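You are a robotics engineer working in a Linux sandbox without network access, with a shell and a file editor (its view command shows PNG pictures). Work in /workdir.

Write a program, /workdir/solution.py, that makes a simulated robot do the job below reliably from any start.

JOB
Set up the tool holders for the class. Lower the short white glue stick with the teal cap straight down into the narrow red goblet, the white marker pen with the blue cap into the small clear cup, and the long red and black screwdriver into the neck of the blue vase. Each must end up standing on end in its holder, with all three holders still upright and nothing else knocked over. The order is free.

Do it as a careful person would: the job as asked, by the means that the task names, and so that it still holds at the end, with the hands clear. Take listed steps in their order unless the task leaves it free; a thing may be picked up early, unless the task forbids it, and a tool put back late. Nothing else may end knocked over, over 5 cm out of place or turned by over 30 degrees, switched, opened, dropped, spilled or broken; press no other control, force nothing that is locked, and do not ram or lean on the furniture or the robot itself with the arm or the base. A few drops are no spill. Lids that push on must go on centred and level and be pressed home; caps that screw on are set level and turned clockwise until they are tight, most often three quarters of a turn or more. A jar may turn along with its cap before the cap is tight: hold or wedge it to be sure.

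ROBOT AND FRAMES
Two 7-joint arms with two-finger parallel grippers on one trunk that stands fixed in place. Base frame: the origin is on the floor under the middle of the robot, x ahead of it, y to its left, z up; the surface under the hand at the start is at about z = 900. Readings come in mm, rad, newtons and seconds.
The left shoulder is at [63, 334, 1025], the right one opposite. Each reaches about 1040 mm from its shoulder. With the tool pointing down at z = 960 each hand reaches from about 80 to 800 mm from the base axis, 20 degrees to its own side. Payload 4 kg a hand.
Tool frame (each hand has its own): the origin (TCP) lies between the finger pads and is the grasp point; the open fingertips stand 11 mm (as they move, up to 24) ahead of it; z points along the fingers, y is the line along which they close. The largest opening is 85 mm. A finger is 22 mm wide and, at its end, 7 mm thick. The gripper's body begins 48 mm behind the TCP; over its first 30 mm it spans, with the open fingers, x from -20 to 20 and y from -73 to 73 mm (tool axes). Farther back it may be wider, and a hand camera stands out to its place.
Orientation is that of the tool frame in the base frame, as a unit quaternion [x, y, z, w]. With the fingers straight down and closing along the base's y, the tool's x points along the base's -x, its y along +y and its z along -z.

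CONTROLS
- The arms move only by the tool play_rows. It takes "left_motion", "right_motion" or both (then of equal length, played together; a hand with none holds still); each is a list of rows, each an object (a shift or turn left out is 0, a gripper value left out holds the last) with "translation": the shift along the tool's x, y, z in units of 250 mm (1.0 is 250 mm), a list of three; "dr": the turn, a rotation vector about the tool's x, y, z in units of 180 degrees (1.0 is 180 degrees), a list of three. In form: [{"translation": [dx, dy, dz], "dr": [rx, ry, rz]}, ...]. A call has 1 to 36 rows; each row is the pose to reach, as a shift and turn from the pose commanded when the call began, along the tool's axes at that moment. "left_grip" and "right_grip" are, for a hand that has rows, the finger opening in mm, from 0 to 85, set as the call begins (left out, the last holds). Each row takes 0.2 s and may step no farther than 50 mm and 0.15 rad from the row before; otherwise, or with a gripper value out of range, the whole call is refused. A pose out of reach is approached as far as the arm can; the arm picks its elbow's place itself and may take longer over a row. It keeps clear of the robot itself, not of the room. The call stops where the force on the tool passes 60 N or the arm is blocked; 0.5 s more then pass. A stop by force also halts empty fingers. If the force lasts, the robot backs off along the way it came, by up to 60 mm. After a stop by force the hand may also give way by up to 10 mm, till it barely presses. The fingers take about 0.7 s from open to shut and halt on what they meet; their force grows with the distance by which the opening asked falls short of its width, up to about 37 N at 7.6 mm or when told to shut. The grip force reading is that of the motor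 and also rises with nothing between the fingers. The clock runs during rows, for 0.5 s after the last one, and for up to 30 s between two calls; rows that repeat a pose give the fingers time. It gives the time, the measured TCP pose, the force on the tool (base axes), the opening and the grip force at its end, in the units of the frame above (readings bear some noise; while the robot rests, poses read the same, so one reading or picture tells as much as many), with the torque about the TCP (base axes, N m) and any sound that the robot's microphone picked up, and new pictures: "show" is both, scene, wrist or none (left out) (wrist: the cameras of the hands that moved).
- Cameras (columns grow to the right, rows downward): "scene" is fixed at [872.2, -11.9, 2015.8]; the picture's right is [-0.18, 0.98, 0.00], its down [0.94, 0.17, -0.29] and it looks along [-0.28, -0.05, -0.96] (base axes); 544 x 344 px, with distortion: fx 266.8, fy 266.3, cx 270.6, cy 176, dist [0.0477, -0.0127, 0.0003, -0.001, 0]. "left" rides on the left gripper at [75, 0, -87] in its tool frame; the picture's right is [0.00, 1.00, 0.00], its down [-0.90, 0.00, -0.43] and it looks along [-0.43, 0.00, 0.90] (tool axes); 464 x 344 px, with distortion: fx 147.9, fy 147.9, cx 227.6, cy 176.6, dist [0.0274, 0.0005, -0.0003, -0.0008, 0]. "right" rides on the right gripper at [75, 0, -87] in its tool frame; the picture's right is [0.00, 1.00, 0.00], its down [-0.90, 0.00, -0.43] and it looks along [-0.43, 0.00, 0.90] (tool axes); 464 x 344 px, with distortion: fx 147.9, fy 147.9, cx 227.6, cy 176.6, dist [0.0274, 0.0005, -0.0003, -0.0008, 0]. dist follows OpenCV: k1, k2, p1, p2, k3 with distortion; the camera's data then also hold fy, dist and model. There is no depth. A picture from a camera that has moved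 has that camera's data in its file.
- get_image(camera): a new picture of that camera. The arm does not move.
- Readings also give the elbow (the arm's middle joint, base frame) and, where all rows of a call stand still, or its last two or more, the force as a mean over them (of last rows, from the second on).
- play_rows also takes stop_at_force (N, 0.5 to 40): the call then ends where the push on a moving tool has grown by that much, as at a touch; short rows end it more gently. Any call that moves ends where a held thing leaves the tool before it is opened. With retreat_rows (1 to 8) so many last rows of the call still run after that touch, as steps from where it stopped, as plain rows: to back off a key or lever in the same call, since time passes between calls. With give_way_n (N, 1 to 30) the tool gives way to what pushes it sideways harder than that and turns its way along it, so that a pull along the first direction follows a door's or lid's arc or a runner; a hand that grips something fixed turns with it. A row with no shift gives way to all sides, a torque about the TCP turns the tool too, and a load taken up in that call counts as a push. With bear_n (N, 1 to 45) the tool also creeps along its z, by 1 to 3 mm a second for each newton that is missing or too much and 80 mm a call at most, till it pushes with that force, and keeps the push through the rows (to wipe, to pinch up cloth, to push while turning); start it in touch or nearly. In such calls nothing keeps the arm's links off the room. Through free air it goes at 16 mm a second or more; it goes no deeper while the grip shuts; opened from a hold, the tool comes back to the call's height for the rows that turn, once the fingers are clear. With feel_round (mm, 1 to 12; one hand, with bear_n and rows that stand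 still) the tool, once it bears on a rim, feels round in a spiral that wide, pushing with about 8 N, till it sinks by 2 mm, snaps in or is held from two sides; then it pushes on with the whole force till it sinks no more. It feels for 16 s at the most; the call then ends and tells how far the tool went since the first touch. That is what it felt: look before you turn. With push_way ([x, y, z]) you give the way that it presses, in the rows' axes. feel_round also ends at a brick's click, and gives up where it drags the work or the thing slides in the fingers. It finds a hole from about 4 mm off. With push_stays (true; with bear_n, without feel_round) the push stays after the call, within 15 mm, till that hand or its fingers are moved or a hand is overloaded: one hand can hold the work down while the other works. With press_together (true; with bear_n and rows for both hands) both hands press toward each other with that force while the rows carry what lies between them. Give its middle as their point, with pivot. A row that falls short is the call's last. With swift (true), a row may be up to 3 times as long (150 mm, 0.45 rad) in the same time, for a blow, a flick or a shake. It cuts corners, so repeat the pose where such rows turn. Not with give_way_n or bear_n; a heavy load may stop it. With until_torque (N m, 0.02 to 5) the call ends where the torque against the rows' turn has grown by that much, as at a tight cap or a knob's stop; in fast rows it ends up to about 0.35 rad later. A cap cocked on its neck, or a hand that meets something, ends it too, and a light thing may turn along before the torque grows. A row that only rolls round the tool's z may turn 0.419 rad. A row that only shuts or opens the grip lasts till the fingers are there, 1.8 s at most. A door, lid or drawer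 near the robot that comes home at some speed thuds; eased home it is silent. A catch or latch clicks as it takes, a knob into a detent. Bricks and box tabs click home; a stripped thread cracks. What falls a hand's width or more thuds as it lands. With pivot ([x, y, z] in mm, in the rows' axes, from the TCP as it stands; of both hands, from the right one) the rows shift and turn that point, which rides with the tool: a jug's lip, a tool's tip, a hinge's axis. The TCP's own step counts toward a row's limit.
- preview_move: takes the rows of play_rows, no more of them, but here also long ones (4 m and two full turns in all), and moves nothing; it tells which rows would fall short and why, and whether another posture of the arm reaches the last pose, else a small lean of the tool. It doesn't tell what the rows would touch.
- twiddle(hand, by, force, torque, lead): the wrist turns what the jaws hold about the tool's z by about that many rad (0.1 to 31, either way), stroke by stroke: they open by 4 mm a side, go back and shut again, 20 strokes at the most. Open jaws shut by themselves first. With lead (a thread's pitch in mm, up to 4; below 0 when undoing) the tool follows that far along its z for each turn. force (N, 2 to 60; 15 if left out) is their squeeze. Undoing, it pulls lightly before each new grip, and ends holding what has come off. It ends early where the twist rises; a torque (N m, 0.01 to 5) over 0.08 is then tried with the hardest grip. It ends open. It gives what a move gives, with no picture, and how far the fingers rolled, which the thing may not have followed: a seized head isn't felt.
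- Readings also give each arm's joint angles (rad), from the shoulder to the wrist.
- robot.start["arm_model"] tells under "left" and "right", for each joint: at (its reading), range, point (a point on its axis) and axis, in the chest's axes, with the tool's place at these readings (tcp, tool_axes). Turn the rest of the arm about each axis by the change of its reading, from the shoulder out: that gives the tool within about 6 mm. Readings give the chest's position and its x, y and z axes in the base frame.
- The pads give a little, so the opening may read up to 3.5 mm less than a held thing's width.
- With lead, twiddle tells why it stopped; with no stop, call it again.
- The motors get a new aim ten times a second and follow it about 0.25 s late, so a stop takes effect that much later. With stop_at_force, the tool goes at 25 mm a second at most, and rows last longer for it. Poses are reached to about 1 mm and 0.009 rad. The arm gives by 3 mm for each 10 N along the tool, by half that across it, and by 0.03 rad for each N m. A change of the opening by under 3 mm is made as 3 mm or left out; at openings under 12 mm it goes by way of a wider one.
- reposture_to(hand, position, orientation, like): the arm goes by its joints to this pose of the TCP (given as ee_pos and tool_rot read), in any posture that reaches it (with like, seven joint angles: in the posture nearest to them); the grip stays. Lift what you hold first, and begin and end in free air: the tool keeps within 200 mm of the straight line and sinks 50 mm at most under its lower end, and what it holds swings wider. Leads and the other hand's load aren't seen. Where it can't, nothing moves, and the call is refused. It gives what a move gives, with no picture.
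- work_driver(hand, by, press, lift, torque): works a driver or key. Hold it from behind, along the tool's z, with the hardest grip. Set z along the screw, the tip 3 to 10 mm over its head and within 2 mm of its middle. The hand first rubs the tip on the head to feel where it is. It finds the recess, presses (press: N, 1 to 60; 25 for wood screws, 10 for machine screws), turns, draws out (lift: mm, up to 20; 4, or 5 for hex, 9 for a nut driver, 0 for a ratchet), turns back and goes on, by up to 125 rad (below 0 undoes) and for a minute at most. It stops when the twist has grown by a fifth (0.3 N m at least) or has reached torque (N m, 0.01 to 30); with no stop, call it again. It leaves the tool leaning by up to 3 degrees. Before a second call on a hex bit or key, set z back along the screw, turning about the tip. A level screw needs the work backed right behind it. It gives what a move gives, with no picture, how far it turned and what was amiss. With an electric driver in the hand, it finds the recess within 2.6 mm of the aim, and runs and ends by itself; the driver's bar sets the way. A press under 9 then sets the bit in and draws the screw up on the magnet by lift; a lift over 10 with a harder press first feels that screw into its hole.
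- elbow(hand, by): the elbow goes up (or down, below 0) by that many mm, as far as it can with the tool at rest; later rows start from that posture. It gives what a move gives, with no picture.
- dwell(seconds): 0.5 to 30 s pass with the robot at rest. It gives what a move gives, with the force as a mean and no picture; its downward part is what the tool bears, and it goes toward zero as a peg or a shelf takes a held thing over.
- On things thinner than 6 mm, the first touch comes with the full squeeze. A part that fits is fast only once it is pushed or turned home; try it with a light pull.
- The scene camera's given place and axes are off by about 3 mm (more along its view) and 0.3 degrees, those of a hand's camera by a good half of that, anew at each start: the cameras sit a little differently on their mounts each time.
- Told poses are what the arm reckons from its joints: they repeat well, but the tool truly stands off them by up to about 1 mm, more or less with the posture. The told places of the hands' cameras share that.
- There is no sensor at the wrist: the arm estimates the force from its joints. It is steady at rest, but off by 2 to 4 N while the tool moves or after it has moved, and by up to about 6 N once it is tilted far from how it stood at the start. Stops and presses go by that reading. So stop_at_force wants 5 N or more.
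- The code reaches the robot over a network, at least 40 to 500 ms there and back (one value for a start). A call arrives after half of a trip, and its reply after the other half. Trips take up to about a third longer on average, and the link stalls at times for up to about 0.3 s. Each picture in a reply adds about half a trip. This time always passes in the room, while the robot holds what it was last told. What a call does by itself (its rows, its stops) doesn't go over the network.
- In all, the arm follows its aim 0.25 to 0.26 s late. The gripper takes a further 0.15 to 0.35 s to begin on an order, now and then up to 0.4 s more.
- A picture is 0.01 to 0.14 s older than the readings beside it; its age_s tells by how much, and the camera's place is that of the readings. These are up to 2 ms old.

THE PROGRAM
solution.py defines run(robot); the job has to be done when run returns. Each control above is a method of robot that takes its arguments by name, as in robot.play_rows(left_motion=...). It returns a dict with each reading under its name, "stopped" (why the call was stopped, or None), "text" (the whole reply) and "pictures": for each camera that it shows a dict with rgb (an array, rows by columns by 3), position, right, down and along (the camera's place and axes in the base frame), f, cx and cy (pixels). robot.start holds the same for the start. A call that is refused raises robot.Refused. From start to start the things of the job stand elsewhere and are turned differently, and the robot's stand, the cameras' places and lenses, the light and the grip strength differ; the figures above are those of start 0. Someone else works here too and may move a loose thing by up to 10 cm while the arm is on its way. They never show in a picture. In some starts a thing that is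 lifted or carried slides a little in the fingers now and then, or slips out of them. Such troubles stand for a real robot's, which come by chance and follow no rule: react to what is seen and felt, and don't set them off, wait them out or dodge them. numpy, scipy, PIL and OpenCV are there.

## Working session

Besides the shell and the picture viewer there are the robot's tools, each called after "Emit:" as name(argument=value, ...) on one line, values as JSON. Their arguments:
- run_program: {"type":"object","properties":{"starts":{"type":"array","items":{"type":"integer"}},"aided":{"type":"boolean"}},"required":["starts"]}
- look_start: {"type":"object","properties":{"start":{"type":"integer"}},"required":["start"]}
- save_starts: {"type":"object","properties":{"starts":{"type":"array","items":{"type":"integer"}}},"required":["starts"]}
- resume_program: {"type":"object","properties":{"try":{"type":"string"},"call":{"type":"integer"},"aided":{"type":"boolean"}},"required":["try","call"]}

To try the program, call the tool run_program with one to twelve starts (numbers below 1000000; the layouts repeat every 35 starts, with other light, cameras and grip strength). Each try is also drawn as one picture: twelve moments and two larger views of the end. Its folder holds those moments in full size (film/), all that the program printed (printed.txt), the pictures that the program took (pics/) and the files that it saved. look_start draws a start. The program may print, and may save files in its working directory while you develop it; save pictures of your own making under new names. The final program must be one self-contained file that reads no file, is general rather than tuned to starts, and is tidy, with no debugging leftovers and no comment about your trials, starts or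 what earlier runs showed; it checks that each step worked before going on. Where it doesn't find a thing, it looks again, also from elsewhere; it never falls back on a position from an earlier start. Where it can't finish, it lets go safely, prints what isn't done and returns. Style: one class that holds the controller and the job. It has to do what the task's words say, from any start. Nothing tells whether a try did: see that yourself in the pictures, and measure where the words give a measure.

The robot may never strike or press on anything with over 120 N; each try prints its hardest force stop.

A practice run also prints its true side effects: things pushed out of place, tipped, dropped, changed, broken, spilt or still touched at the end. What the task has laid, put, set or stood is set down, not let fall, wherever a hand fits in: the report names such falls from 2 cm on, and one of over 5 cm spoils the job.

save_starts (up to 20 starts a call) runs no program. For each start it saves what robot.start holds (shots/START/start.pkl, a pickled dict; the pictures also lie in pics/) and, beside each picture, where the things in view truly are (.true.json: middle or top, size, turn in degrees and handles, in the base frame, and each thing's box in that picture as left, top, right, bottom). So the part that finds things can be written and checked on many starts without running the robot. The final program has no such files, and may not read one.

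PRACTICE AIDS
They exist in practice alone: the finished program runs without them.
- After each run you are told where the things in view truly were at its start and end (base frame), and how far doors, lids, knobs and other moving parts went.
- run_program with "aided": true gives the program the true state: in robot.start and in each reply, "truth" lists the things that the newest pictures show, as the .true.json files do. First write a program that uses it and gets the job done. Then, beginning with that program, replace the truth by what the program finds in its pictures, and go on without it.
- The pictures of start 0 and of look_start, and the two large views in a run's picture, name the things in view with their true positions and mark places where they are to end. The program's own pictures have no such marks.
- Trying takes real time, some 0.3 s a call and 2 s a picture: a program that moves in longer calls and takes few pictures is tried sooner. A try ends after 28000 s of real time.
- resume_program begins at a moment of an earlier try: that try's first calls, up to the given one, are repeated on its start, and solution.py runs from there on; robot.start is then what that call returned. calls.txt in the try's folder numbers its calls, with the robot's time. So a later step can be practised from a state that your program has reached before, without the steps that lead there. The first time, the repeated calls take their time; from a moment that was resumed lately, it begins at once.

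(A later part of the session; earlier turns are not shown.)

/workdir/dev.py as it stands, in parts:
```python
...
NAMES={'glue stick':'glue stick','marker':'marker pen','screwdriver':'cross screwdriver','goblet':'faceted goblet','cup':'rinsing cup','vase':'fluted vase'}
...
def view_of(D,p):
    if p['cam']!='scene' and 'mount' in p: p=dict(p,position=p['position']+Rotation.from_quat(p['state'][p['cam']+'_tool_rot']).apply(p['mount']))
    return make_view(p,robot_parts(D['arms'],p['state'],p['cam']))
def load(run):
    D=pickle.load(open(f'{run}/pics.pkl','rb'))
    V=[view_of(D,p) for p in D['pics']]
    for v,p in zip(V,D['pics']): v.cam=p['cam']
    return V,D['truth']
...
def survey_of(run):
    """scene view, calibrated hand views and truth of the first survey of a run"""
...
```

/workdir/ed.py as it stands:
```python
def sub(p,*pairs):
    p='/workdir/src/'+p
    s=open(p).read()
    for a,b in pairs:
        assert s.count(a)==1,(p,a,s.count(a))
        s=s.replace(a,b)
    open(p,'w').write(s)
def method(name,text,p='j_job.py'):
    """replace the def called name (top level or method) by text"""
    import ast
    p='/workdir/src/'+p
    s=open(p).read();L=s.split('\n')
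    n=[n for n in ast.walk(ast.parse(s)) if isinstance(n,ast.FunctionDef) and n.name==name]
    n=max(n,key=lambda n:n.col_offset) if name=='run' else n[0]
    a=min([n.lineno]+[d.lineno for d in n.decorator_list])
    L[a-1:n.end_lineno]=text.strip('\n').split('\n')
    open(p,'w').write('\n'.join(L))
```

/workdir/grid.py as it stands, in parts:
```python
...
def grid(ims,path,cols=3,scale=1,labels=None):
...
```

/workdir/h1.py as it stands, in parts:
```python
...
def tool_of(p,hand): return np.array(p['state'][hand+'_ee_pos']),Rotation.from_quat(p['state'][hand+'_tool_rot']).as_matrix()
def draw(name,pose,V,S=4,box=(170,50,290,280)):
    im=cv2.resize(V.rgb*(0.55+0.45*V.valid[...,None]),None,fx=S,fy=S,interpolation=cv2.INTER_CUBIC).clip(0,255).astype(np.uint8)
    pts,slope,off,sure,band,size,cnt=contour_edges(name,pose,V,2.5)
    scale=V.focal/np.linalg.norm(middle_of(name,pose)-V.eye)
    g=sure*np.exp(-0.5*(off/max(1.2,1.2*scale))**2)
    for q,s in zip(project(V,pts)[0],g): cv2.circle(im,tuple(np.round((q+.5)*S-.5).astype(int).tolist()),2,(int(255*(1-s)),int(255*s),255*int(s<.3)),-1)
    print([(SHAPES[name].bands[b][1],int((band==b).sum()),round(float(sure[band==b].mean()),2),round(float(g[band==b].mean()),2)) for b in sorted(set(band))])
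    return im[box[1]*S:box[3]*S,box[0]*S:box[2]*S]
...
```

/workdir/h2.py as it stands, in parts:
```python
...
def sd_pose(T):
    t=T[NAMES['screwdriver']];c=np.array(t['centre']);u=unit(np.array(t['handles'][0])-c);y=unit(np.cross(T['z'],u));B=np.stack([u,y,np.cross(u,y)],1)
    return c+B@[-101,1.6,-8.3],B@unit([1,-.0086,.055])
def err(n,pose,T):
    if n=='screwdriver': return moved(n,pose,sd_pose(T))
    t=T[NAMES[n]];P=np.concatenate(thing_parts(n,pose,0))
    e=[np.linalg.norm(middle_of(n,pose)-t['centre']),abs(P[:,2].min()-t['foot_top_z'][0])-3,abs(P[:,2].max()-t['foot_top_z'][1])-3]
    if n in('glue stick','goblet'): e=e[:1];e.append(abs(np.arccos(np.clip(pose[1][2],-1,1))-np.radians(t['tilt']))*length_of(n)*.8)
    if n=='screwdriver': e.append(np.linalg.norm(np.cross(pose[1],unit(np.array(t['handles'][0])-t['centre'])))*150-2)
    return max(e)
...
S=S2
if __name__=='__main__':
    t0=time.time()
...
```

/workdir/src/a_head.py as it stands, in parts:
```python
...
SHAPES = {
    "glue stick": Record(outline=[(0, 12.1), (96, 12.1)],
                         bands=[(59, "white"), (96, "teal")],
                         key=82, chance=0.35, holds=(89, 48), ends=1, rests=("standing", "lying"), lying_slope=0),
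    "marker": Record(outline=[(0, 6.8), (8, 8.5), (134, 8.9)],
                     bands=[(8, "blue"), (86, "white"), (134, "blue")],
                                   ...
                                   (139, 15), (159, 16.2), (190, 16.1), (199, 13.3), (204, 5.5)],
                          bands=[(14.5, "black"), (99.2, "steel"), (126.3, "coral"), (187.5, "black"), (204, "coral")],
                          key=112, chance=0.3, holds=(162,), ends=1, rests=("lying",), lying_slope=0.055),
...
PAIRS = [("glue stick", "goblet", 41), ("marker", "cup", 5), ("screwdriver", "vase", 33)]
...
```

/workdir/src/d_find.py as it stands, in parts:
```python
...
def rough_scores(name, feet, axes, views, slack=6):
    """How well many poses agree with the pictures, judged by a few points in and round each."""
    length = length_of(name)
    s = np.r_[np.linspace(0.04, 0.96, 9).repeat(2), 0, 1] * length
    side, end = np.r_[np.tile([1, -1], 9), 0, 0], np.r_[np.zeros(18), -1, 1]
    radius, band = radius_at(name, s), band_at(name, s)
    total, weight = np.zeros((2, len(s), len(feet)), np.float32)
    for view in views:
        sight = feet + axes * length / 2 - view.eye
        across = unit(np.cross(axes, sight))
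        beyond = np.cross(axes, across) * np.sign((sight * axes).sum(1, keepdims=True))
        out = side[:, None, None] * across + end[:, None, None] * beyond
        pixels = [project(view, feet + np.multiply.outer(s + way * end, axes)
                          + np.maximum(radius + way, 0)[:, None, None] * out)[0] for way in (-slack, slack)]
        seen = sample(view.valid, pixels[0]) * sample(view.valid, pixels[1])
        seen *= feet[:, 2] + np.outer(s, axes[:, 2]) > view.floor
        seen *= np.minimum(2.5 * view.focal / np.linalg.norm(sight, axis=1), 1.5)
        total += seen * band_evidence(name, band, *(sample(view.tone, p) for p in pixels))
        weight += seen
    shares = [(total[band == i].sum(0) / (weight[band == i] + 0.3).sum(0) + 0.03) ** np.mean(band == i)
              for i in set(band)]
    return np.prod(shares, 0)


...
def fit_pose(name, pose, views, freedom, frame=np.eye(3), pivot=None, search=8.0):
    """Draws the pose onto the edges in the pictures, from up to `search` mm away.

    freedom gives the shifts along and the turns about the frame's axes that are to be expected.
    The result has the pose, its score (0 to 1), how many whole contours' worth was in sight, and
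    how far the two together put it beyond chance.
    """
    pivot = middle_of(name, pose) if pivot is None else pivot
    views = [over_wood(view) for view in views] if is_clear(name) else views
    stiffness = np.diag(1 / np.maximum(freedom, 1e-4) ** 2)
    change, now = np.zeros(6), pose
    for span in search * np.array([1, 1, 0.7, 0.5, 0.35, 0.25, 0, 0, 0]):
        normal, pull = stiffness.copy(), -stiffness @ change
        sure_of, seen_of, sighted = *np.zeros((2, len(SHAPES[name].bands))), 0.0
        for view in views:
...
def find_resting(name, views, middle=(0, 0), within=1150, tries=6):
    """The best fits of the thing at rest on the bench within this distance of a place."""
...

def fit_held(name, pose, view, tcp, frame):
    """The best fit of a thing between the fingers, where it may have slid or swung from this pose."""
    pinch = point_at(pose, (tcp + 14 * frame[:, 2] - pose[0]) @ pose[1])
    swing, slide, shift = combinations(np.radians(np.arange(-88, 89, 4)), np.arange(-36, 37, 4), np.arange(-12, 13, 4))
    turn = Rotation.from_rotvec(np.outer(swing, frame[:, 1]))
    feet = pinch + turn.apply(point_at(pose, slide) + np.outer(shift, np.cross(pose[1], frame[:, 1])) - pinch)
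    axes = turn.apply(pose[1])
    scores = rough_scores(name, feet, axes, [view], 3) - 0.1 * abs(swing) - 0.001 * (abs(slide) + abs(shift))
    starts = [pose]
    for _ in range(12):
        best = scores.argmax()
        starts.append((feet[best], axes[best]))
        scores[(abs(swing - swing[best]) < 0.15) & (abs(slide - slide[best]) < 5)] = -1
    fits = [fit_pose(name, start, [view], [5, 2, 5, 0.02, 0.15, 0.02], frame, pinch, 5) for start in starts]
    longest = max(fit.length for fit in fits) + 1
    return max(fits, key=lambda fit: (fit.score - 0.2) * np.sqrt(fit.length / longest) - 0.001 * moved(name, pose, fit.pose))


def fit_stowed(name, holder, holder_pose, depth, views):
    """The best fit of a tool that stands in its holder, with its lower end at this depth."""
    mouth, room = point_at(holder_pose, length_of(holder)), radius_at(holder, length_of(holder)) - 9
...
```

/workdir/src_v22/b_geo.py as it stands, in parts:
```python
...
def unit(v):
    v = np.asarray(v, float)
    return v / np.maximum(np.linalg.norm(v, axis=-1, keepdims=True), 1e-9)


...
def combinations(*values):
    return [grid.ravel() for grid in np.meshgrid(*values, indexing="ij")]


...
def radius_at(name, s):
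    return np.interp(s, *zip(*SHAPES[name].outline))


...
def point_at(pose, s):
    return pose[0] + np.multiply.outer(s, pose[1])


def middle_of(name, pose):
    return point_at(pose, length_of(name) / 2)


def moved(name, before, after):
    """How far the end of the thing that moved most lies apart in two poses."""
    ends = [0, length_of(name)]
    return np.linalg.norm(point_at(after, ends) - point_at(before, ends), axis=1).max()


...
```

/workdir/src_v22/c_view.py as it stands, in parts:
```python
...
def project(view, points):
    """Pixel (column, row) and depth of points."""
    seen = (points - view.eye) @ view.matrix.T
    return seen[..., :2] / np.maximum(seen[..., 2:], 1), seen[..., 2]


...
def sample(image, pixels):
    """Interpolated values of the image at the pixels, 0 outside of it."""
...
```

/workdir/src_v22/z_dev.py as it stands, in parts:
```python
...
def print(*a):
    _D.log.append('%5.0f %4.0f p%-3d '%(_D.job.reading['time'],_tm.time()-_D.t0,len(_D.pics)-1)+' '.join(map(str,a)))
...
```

```bash
cd /workdir && cat > h7.py <<'E'
from h2 import *
import io,contextlib
ims=[];lab=[]
for p in H:
    if p['cam']=='scene' and p['run']>'015':
        n=p['load'].name;q=[q for q in H if q['run']==p['run'] and q['i']==p['i']+1]
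        if not q or q[0]['cam']=='scene': continue
        tcp,fr=tool_of(p,q[0]['cam']);bel=tcp+fr@p['load'].grip[0],fr@p['load'].grip[1];V=view_of(p,p)
        f=fit_pose(n,bel,[V],[6,6,6,.02,.02,.02]);print(n[:4],'%.1f/%.1f'%(f.score,f.sighted),end='; ')
print()
E_=[]
for p in S:
    if p['load'].name!='screwdriver': continue
    V=view_of(p,p);tcp,fr=tool_of(p,p['cam']);ps=tr=sd_pose(p['T'])
    for k in range(3):
        f=fit_pose('screwdriver',ps,[V],[5,2,5,.02,.15,.02],fr,point_at(ps,162),5);ps=f.pose
    perp=np.cross(tr[1],fr[:,1]);perp*=np.sign(perp@(V.eye-tcp));B=np.stack([tr[1],fr[:,1],perp],1)
    E_.append(np.r_[(ps[0]-tr[0])@B,(point_at(ps,162)-point_at(tr,162))@B])
    if abs(E_[-1][:3]).max()>7:
        print(p['run'],p['i'],E_[-1].round(1).tolist(),round(f.score,2),p['state'][p['cam']+'_width'])
        with contextlib.redirect_stdout(io.StringIO()): ims.append(draw('screwdriver',f.pose,V,3,(190,20,270,260)));lab.append(str(p['i']))
print(np.mean(E_,0).round(1),np.std(E_,0).round(1))
grid(ims[::max(1,len(ims)//6)][:6],'view/a.png',6,1,lab[::max(1,len(ims)//6)][:6])
E
python3 h7.py
```

```text
gobl 0.9/0.4; gobl 0.9/0.3; glue 0.9/0.3; glue 0.0/0.0; mark 0.0/0.1; scre 0.2/0.6; scre 0.1/0.3; glue 0.0/0.0; mark 0.0/0.0; scre 0.4/0.3; gobl 0.8/0.6; glue 0.0/0.0; mark 0.1/0.3; scre 0.0/0.0; scre 0.6/0.7; scre 0.3/0.5; glue 0.7/0.4; mark 0.1/0.6; scre 0.3/0.3; gobl 0.9/0.4; gobl 0.6/0.4; gobl 0.0/0.0; glue 0.0/0.0; glue 0.0/0.0; glue 0.9/0.5; glue 0.9/0.4; glue 0.0/0.0; glue 1.0/0.2; glue 0.0/0.0; glue 0.0/0.0; glue 0.9/0.5; glue 1.0/0.3; glue 0.9/0.5; glue 0.9/0.5; mark 0.1/0.5; scre 0.4/0.5; scre 0.4/0.5; glue 0.0/0.0; mark 0.0/0.0; scre 0.3/0.5; glue 0.0/0.0; mark 0.1/0.4; scre 0.0/0.1; 
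009_start1 83 [-1.9, 2.8, -11.2, -2.4, 1.5, 1.1] 0.64 33.1
009_start1 90 [-1.7, 1.7, -9.4, -2.1, 1.1, 0.7] 0.63 32.9
009_start1 98 [-1.9, 1.6, -7.7, -2.1, 1.4, 0.2] 0.6 31.9
009_start2 59 [-1.0, -1.4, -8.9, -1.4, -0.6, 2.7] 0.62 32.1
009_start2 60 [-1.3, -1.6, -7.3, -1.6, -1.3, 2.3] 0.63 32.1
009_start2 70 [-1.1, 1.6, -8.2, -1.5, -1.3, 2.2] 0.61 33.6
009_start3 61 [-0.1, 2.5, -7.8, -0.3, -1.0, -0.7] 0.54 33.6
009_start3 65 [-2.2, -7.1, -5.1, -2.4, -2.2, 0.1] 0.76 32.0
011_start1 63 [-1.8, 1.2, -10.0, -2.3, -0.4, 2.4] 0.63 34.0
011_start3 81 [1.4, -3.7, 7.5, 1.2, -1.6, 0.4] 0.52 32.3
015_start16 100 [1.2, -0.3, -7.1, 0.9, 0.4, 1.6] 0.4 33.5
016_start18 79 [0.3, 0.6, 9.8, -0.1, 1.3, -1.8] 0.54 32.4
016_start24 62 [1.2, 1.8, 7.9, 0.9, 1.3, -1.6] 0.56 32.8
[-0.1 -1.2 -2.1 -0.2 -0.3  0.4] [1.2 2.  4.1 1.2 1.1 1.4]
```

View /workdir/view/a.png

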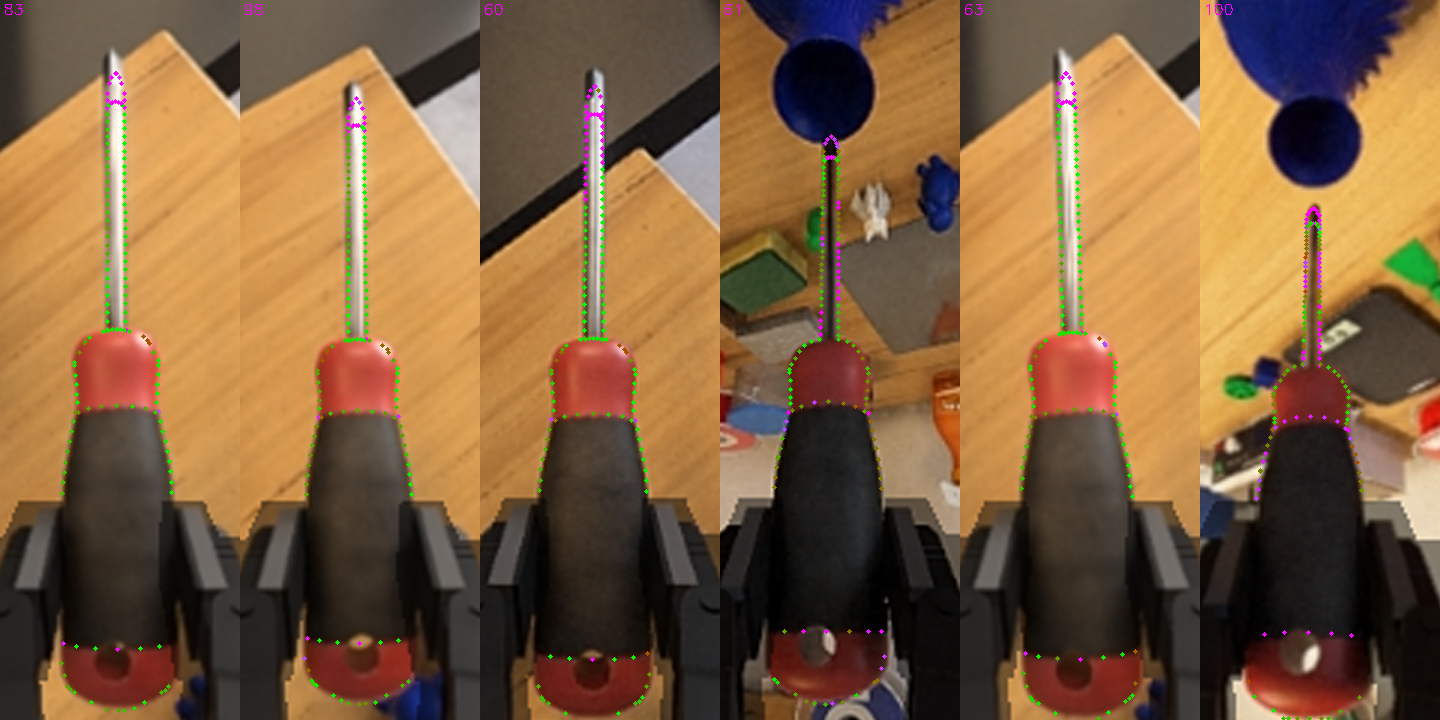

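```bash
cd /workdir && python3 - <<'E'
from ed import *
sub('a_head.py',('(14.5, "black"), (99.2, "steel")','(99.2, "steel")'))
E
cat > h8.py <<'E'
from h2 import *
def cands(name,pose,view,tcp,frame):
    pinch = point_at(pose, (tcp + 14 * frame[:, 2] - pose[0]) @ pose[1])
    swing, slide, shift = combinations(np.radians(np.arange(-88, 89, 4)), np.arange(-36, 37, 4), np.arange(-12, 13, 4))
    turn = Rotation.from_rotvec(np.outer(swing, frame[:, 1]))
    feet = pinch + turn.apply(point_at(pose, slide) + np.outer(shift, np.cross(pose[1], frame[:, 1])) - pinch)
    axes = turn.apply(pose[1])
    scores = rough_scores(name, feet, axes, [view], 3) - 0.1 * abs(swing) - 0.001 * (abs(slide) + abs(shift))
    starts = [pose]
    for _ in range(10):
        best = scores.argmax()
        starts.append((feet[best], axes[best]))
        scores[(abs(swing - swing[best]) < 0.15) & (abs(slide - slide[best]) < 5)] = -1
    fits=[fit_pose(name, pose, [view], [1, 2, 1, 0.02, 0.01, 0.02], frame, pinch, 3)]
    fits += [fit_pose(name, start, [view], [5, 2, 5, 0.02, 0.1, 0.02], frame, pinch, 5) for start in starts]
    return fits
def one(p):
    cv2.setNumThreads(1)
    V=view_of(p,p);tcp,fr=tool_of(p,p['cam']);n=p['load'].name
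    bel=tcp+fr@p['load'].grip[0],fr@p['load'].grip[1]
    if n=='screwdriver': bel=sd_pose(p['T'])
    rng=np.random.default_rng(p['i']+len(p['run']));out=[]
    for k in range(3):
        a,b,c=[(2,1.5,.015),(20,8,.12),(20,8,.6)][k]
        pinch=tcp+14*fr[:,2];R=Rotation.from_rotvec(fr[:,1]*rng.uniform(-c,c))
        ps=pinch+R.apply(bel[0]-pinch+bel[1]*rng.uniform(-a,a)+np.cross(bel[1],fr[:,1])*rng.uniform(-b,b)),R.apply(bel[1])
        out.append([(f.score,f.length,f.sighted,moved(n,ps,f.pose),np.arccos(min(1,ps[1]@f.pose[1])),np.linalg.norm(np.cross(pinch-f.pose[0],f.pose[1])),err(n,f.pose,p['T'])) for f in cands(n,ps,V,tcp,fr)])
    return out
if __name__=='__main__':
    with Pool(2) as pool: R=np.array(pool.map(one,S,4))
    pickle.dump((R,np.array([p['load'].name for p in S]),[p['run'].replace('_start','s')+':%d'%p['i'] for p in S]),open('h8.pkl','wb'))
E
cat > h9.py <<'E'
import pickle,numpy as np,itertools
R,N,I=pickle.load(open('h8.pkl','rb'))
sc,ln,si,mv,sw,off,er=np.moveaxis(R,-1,0)
res=[]
def run(base,pw,keep,pm,ps,K=12):
    m=(sc-base)*(ln/(ln.max(-1,keepdims=True)+1))**pw-pm*mv-ps*sw;m[...,0]+=keep
    return np.take_along_axis(er,m[...,:K].argmax(-1)[...,None],-1)[...,0]
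for a in itertools.product([0,.2,.3],[0,.25,.5,1],[0,.02,.04,.07],[0,.001,.002],[0,.1,.2,.35]):
    e=run(*a);res.append(((np.minimum(np.maximum(e-4,0),25)**1.5*[3,1,.3]).mean(),a))
res.sort()
for l,a in res[:6]: print(round(l,2),a)
for a in (res[0][1],res[0][1]+(7,)):
  e=run(*a)
  for n in sorted(set(N)): print(n,(N==n).sum(),*[f'med {np.median(x):.1f} p90 {np.percentile(x,90):.1f} max {x.max():.0f} >14:{(x>14).sum()} |' for x in e[N==n].T])
e=run(*res[0][1]);print([(I[i],N[i][:3],e[i].round().tolist()) for i in np.where(e[:,:2].max(1)>12)[0]])
E
export OMP_NUM_THREADS=1 OPENBLAS_NUM_THREADS=1; python3 h8.py; python3 h9.py
```

```text
3.82 (0.2, 1, 0.04, 0, 0.1)
3.83 (0.3, 1, 0.02, 0, 0.1)
3.83 (0.3, 1, 0.04, 0, 0.1)
3.88 (0.2, 1, 0.02, 0, 0.1)
3.94 (0.3, 1, 0.02, 0.001, 0)
3.97 (0.3, 1, 0.04, 0.001, 0)
glue stick 54 med 1.9 p90 4.4 max 14 >14:0 | med 2.3 p90 13.1 max 36 >14:6 | med 2.3 p90 9.7 max 34 >14:5 |
goblet 24 med 2.0 p90 13.7 max 18 >14:3 | med 2.6 p90 11.6 max 19 >14:1 | med 4.2 p90 24.8 max 52 >14:6 |
marker 63 med 2.8 p90 5.0 max 16 >14:1 | med 3.2 p90 6.6 max 11 >14:0 | med 3.2 p90 9.6 max 37 >14:6 |
screwdriver 82 med 2.2 p90 3.8 max 7 >14:0 | med 3.8 p90 8.2 max 12 >14:0 | med 3.9 p90 13.4 max 53 >14:8 |
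glue stick 54 med 1.9 p90 4.4 max 14 >14:0 | med 2.3 p90 8.5 max 36 >14:5 | med 2.3 p90 9.7 max 34 >14:5 |
goblet 24 med 2.0 p90 13.3 max 45 >14:3 | med 2.6 p90 11.6 max 19 >14:2 | med 3.5 p90 36.1 max 52 >14:7 |
marker 63 med 2.8 p90 5.0 max 16 >14:1 | med 3.2 p90 6.6 max 11 >14:0 | med 3.1 p90 15.5 max 39 >14:7 |
screwdriver 82 med 2.2 p90 3.8 max 7 >14:0 | med 3.8 p90 8.1 max 12 >14:0 | med 4.1 p90 12.1 max 59 >14:8 |
[('011s2:59', 'mar', [16.0, 8.0, 20.0]), ('011s2:191', 'glu', [2.0, 19.0, 32.0]), ('011s2:192', 'glu', [1.0, 18.0, 18.0]), ('011s3:156', 'glu', [2.0, 15.0, 6.0]), ('011s3:157', 'glu', [14.0, 36.0, 22.0]), ('011s3:158', 'glu', [13.0, 18.0, 16.0]), ('011s3:159', 'glu', [11.0, 34.0, 34.0]), ('015s16:36', 'gob', [3.0, 12.0, 18.0]), ('015s16:100', 'scr', [2.0, 12.0, 39.0]), ('016s26:56', 'gob', [17.0, 13.0, 25.0]), ('016s26:57', 'gob', [17.0, 19.0, 25.0]), ('016s26:59', 'gob', [18.0, 8.0, 17.0])]
```

```bash
cd /workdir && cat >> h9.py <<'E'
print('no good candidate',{n:(er[N==n].min(-1)>14).sum(0).tolist() for n in set(N)})
E
python3 h9.py | tail -1; python3 - <<'E'
import sys;sys.path.insert(0,'/workdir')
from h2 import *
ims=[];lab=[]
for key in ['011s2:191','011s2:192','015s16:100','016s18:94','016s26:56']:
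    p=[p for p in S if p['run'].replace('_start','s')+':%d'%p['i']==key][0]
    V=view_of(p,p);tcp,fr=tool_of(p,p['cam']);n=p['load'].name
    bel=sd_pose(p['T']) if n=='screwdriver' else (tcp+fr@p['load'].grip[0],fr@p['load'].grip[1])
    f=fit_pose(n,bel,[V],[1,2,1,.02,.01,.02],fr,tcp,3)
    ims.append(draw(n,f.pose,V,3,(180,60,280,270)));lab.append(key)
    print(key,V.wood.round(2),[sample(V.tone,project(V,point_at(f.pose,np.array([s]))+radius_at(n,s)*unit(np.cross(f.pose[1],np.cross(V.eye-f.pose[0],f.pose[1]))))[0])[0].round(2).tolist() for s in ((30,75) if n[0]=='g' else (112,150,197))].__repr__().replace('0000','')[:200])
grid(ims,'view/a.png',6,1,lab)
E
```

```text
no good candidate {np.str_('goblet'): [3, 1, 3], np.str_('marker'): [0, 0, 0], np.str_('screwdriver'): [0, 0, 5], np.str_('glue stick'): [0, 3, 3]}
[('white', 52, 0.26, 0.25), ('teal', 22, 0.48, 0.47)]
011s2:191 [ 0.31 -0.53  5.34] [[-0.23999999463558197, 0.4600834465027, -0.1000149011612], [-0.949999988079071, 0.5899999737739563, -1.0299999713897705]]
[('white', 52, 0.27, 0.26), ('teal', 22, 0.48, 0.47)]
011s2:192 [ 0.31 -0.53  5.35] [[-0.23999999463558197, 0.44999998807907104, -0.0900357627869], [-1.0, 0.5799999833106995, -1.0399999618530273]]
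[('steel', 68, 0.39, 0.3), ('coral', 25, 0.73, 0.67), ('black', 22, 0.36, 0.31), ('coral', 16, 0.52, 0.45)]
015s16:100 [ 0.27 -0.61  5.46] [[0.680071525574, 0.5699999928474426, -0.670166893005], [-0.1500596046448, 0.620047683716, -1.710381469727], [0.7699999809265137, 0.4099999964237213, -0.7099999785423279]]
[('steel', 68, 0.36, 0.27), ('coral', 31, 0.78, 0.74), ('black', 23, 0.7, 0.66), ('coral', 20, 0.68, 0.55)]
016s18:94 [ 0.27 -0.55  5.27] [[0.4900953674316, 0.540214576721, -0.340035762787], [-0.20999999344348907, 0.560023841858, -1.4199999570846558], [0.6299999952316284, 0.47999998927116394, -0.680071525574]]
[('red', 61, 0.12, 0.08)]
016s26:56 [ 0.34 -0.55  5.27] [[-0.1000149011612, 0.2701072883606, -1.0499999523162842], [-0.1000149011612, 0.2701072883606, -1.070524520874]]
```

View /workdir/view/a.png

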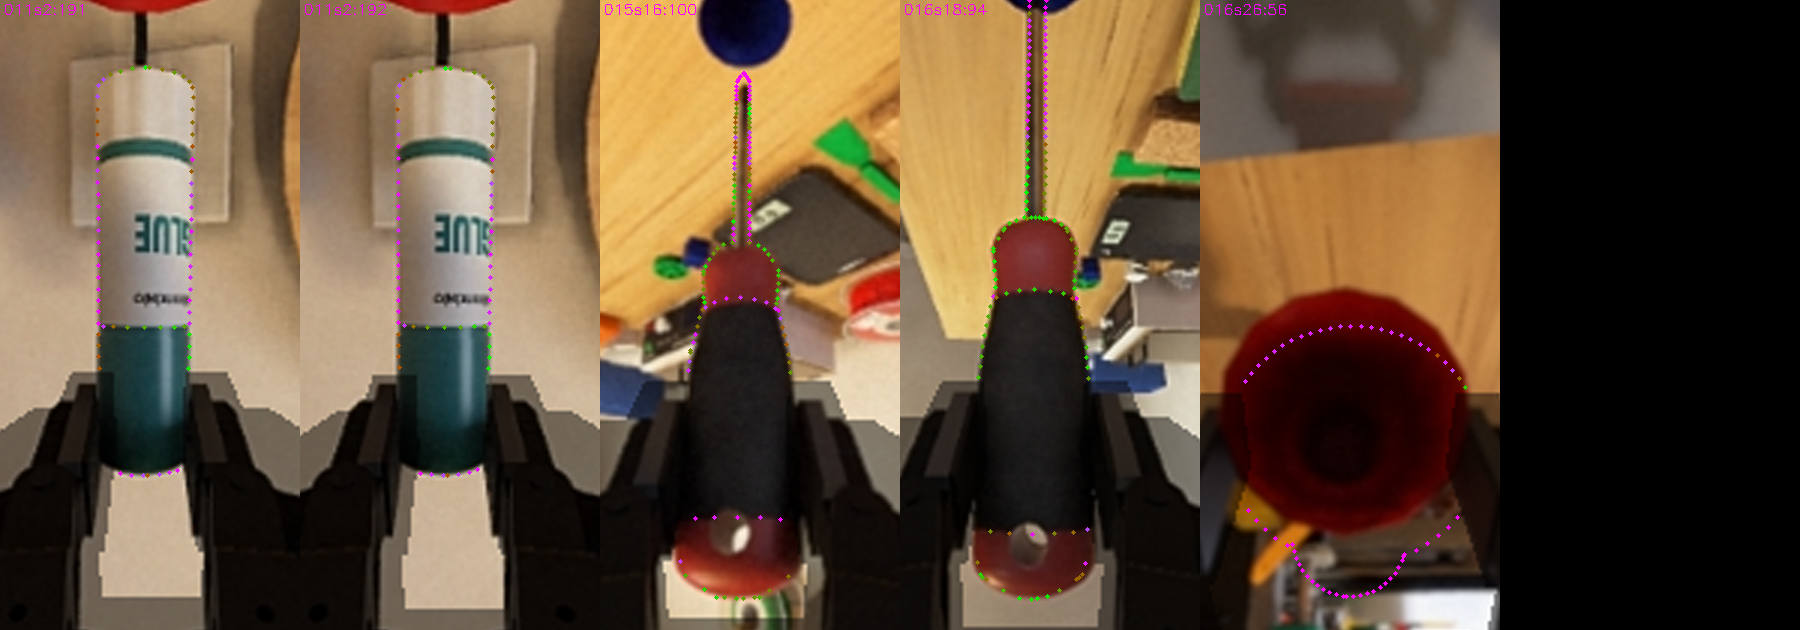

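```bash
cd /workdir && python3 - <<'E'
from ed import *
method('fit_held','''
def fit_held(name, pose, view, tcp, frame):
    """The best fit of a thing between the fingers, where it may have stayed in, slid from or swung from this pose."""
    pinch = point_at(pose, (tcp + 14 * frame[:, 2] - pose[0]) @ pose[1])
    swing, slide, shift = combinations(np.radians(np.arange(-88, 89, 4)), np.arange(-36, 37, 4), np.arange(-12, 13, 4))
    turn = Rotation.from_rotvec(np.outer(swing, frame[:, 1]))
    feet = pinch + turn.apply(point_at(pose, slide) + np.outer(shift, np.cross(pose[1], frame[:, 1])) - pinch)
    axes = turn.apply(pose[1])
    scores = rough_scores(name, feet, axes, [view], 3) - 0.1 * abs(swing) - 0.001 * (abs(slide) + abs(shift))
    starts = [pose]
    for _ in range(10):
        best = scores.argmax()
        starts.append((feet[best], axes[best]))
        scores[(abs(swing - swing[best]) < 0.15) & (abs(slide - slide[best]) < 5)] = -1
    stayed = fit_pose(name, pose, [view], [1, 2, 1, 0.02, 0.01, 0.02], frame, pinch, 3)
    fits = [stayed] + [fit_pose(name, start, [view], [5, 2, 5, 0.02, 0.1, 0.02], frame, pinch, 5) for start in starts]
    longest = max(fit.length for fit in fits) + 1
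    return max(fits, key=lambda fit: (fit.score - 0.2) * fit.length / longest + 0.04 * (fit is stayed)
               - 0.1 * np.linalg.norm(fit.pose[1] - pose[1]))
''','d_find.py')
sub('d_find.py',('''    s = np.r_[np.linspace(0.04, 0.96, 9).repeat(2), 0, 1] * length
''','''    first = max(end * (colour == "steel") for end, colour in SHAPES[name].bands)
    s = first + np.r_[np.linspace(0.04, 0.96, 9).repeat(2), 1e-3, 1] * (length - first)
'''),
('''judged by a few points in and round each."""''','''judged by a few points in and round each, steel left out."""'''),
('''    The result has the pose, its score (0 to 1), how many whole contours' worth was in sight, and
    how far the two together put it beyond chance.
''','''    The result has the pose, its score (0 to 1), how many whole contours' worth was in sight, how
    far the two together put it beyond chance, and the length of contour in the pictures.
'''))
E
export OMP_NUM_THREADS=1 OPENBLAS_NUM_THREADS=1; python3 h8.py; python3 h9.py | sed -n '1,3p;7,10p;15,16p'; cat t6.py
```

```text
3.75 (0.3, 1, 0.04, 0, 0.1)
3.81 (0.3, 1, 0.02, 0, 0.1)
3.91 (0.3, 1, 0.02, 0.001, 0)
glue stick 54 med 1.9 p90 4.4 max 14 >14:0 | med 2.3 p90 13.1 max 36 >14:6 | med 2.3 p90 5.6 max 34 >14:5 |
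goblet 24 med 2.0 p90 13.1 max 18 >14:3 | med 2.7 p90 13.2 max 19 >14:2 | med 4.2 p90 24.8 max 52 >14:6 |
marker 63 med 2.7 p90 4.9 max 16 >14:1 | med 3.2 p90 7.6 max 14 >14:1 | med 3.1 p90 8.0 max 37 >14:5 |
screwdriver 82 med 2.3 p90 3.8 max 7 >14:0 | med 4.1 p90 8.2 max 14 >14:0 | med 4.0 p90 10.9 max 41 >14:6 |
[('011s1:53', 'mar', [3.0, 14.0, 10.0]), ('011s2:59', 'mar', [16.0, 8.0, 20.0]), ('011s2:191', 'glu', [2.0, 19.0, 32.0]), ('011s2:192', 'glu', [1.0, 18.0, 18.0]), ('011s3:156', 'glu', [2.0, 15.0, 6.0]), ('011s3:157', 'glu', [14.0, 36.0, 22.0]), ('011s3:158', 'glu', [13.0, 18.0, 16.0]), ('011s3:159', 'glu', [11.0, 34.0, 34.0]), ('015s16:34', 'gob', [3.0, 13.0, 3.0]), ('015s16:36', 'gob', [3.0, 16.0, 18.0]), ('015s16:100', 'scr', [2.0, 13.0, 31.0]), ('016s26:56', 'gob', [17.0, 13.0, 25.0]), ('016s26:57', 'gob', [16.0, 19.0, 25.0]), ('016s26:59', 'gob', [18.0, 8.0, 17.0]), ('016s26:173', 'scr', [4.0, 14.0, 11.0])]
no good candidate {np.str_('glue stick'): [0, 3, 3], np.str_('screwdriver'): [0, 0, 1], np.str_('marker'): [0, 0, 0], np.str_('goblet'): [3, 1, 3]}
exec(open('/workdir/dev.py').read())
from multiprocessing import Pool
cv2.setNumThreads(1)
OLD=dict(TONES)
NEW={"teal": ((-0.80, 0.44, -0.52), (0.26, 0.18, 0.55)),
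    "white": ((-0.23, 0.46, 0.05), (0.14, 0.16, 0.35)),
    "blue": ((-0.45, 0.89, -0.48), (0.16, 0.22, 0.55)),
    "navy": ((-0.37, 1.44, -0.90), (0.24, 0.36, 0.75)),
    "red": ((1.55, 0.20, -0.10), (0.52, 0.26, 0.70)),
    "coral": ((0.47, 0.40, -0.22), (0.22, 0.16, 0.50)),
    "black": ((-0.14, 0.42, -1.08), (0.14, 0.17, 0.46))}
def one(run):
    S,V,T=survey_of('runs/'+run);out=np.zeros((2,5,2))
    for k,tn in enumerate((OLD,NEW)):
        TONES.update(tn)
        for i,n in enumerate(n for n in SHAPES if n!='cup'):
            for f in find_resting(n,[S]+V[::2]):
                ok=np.linalg.norm(middle_of(n,f.pose)-T[NAMES[n]]['centre'])<15
                out[k,i,1-ok]=max(out[k,i,1-ok],f.score*(f.sighted>1))
    return out
with Pool(2) as p: R=np.array(p.map(one,['011_start1','011_start2','011_start3','012_start16','012_start18','012_start26','006_start71','006_start73','006_start80','006_start84','006_start86','006_start96'],1))
for k in (0,1): print('true mean',R[:,k,:,0].mean(0).round(2),'min',R[:,k,:,0].min(0).round(2),'false max',R[:,k,:,1].max(0).round(2),'least margin',(R[:,k,:,0]-R[:,k,:,1]).min(0).round(2))
```

```bash
cd /workdir && python3 - <<'E'
from ed import *
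sub('d_find.py',('(fit.score - 0.2) * fit.length','(fit.score - 0.25) * fit.length'))
E
cat > t6.py <<'E'
exec(open('/workdir/dev.py').read())
from multiprocessing import Pool
import re
cv2.setNumThreads(1)
def one(run):
    S,V,T=survey_of('runs/'+run);out=np.zeros((2,6,2))
    for k,W in enumerate(([S],[S]+V[::2])):
        for i,n in enumerate(SHAPES):
            for f in find_resting(n,W):
                ok=np.linalg.norm(middle_of(n,f.pose)-T[NAMES[n]]['centre'])<22
                out[k,i,1-ok]=max(out[k,i,1-ok],f.support)
    D=pickle.load(open(f'runs/{run}/pics.pkl','rb'));st=[]
    if run>'011':
      for l in [l for l in open(f'runs/{run}/log.txt') if 'stowedfit' in l][:14]:
        i=int(l.split()[2][1:]);p=D['pics'][i];at=np.array(eval(re.search(r'at (\[.*?\])',l)[1]))
        n,h,d=min([x for x in PAIRS if x[1] in p['poses']],key=lambda x:np.linalg.norm(p['poses'][x[1]][0][:2]-at[:2]))
        f=fit_stowed(n,h,p['poses'][h],d,[view_of(D,q) for q in D['pics'][i-1:i+1]])
        c=np.array(p['T'][NAMES[n]]['centre'])-p['T'][NAMES[h]]['centre']
        st.append((n,bool(np.hypot(*c[:2])<15 and c[2]>0),round(float(f.score),2)))
    return out,st
RUNS=['011_start1','011_start2','015_start16','016_start18','016_start26','016_start3','016_start9','016_start12','016_start24','006_start71','006_start80','006_start84','006_start86','006_start96']
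with Pool(2) as p: O=p.map(one,RUNS,1)
R=np.array([o[0] for o in O]);ST=sum([o[1] for o in O],[])
print(list(SHAPES))
for k in (0,1): print('true mean',R[:,k,:,0].mean(0).round(2),'min',R[:,k,:,0].min(0).round(2),'false max',R[:,k,:,1].max(0).round(2),'least margin',(R[:,k,:,0]-R[:,k,:,1]).min(0).round(2))
for n,_,_ in PAIRS: print(n,'in',sorted(s for m,t,s in ST if m==n and t),'out',sorted(s for m,t,s in ST if m==n and not t)[-5:])
E
export OMP_NUM_THREADS=1 OPENBLAS_NUM_THREADS=1; time python3 t6.py
```

```text
['glue stick', 'marker', 'screwdriver', 'goblet', 'cup', 'vase']
true mean [0.32 0.44 0.44 0.48 0.27 0.63] min [0.   0.33 0.31 0.29 0.   0.43] false max [0.33 0.13 0.4  0.44 0.36 0.47] least margin [-0.18  0.22  0.06  0.16 -0.34  0.1 ]
true mean [0.8  0.8  0.71 0.75 0.66 0.99] min [0.66 0.53 0.5  0.24 0.53 0.63] false max [0.34 0.24 0.41 0.25 0.45 0.73] least margin [0.43 0.53 0.17 0.24 0.17 0.3 ]
glue stick in [0.72, 0.74, 0.75, 0.79, 0.81, 0.82, 0.84, 0.86] out [0.05, 0.05, 0.05, 0.05, 0.06]
marker in [0.33, 0.51, 0.54, 0.64, 0.65, 0.68, 0.7, 0.72, 0.74] out [0.18, 0.18, 0.19, 0.26, 0.27]
screwdriver in [0.48, 0.5, 0.5, 0.5, 0.51, 0.53, 0.53, 0.55, 0.56, 0.63] out [0.06, 0.07, 0.08, 0.09, 0.13]
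real	0m57.147s
user	1m44.768s
sys	0m3.852s
```

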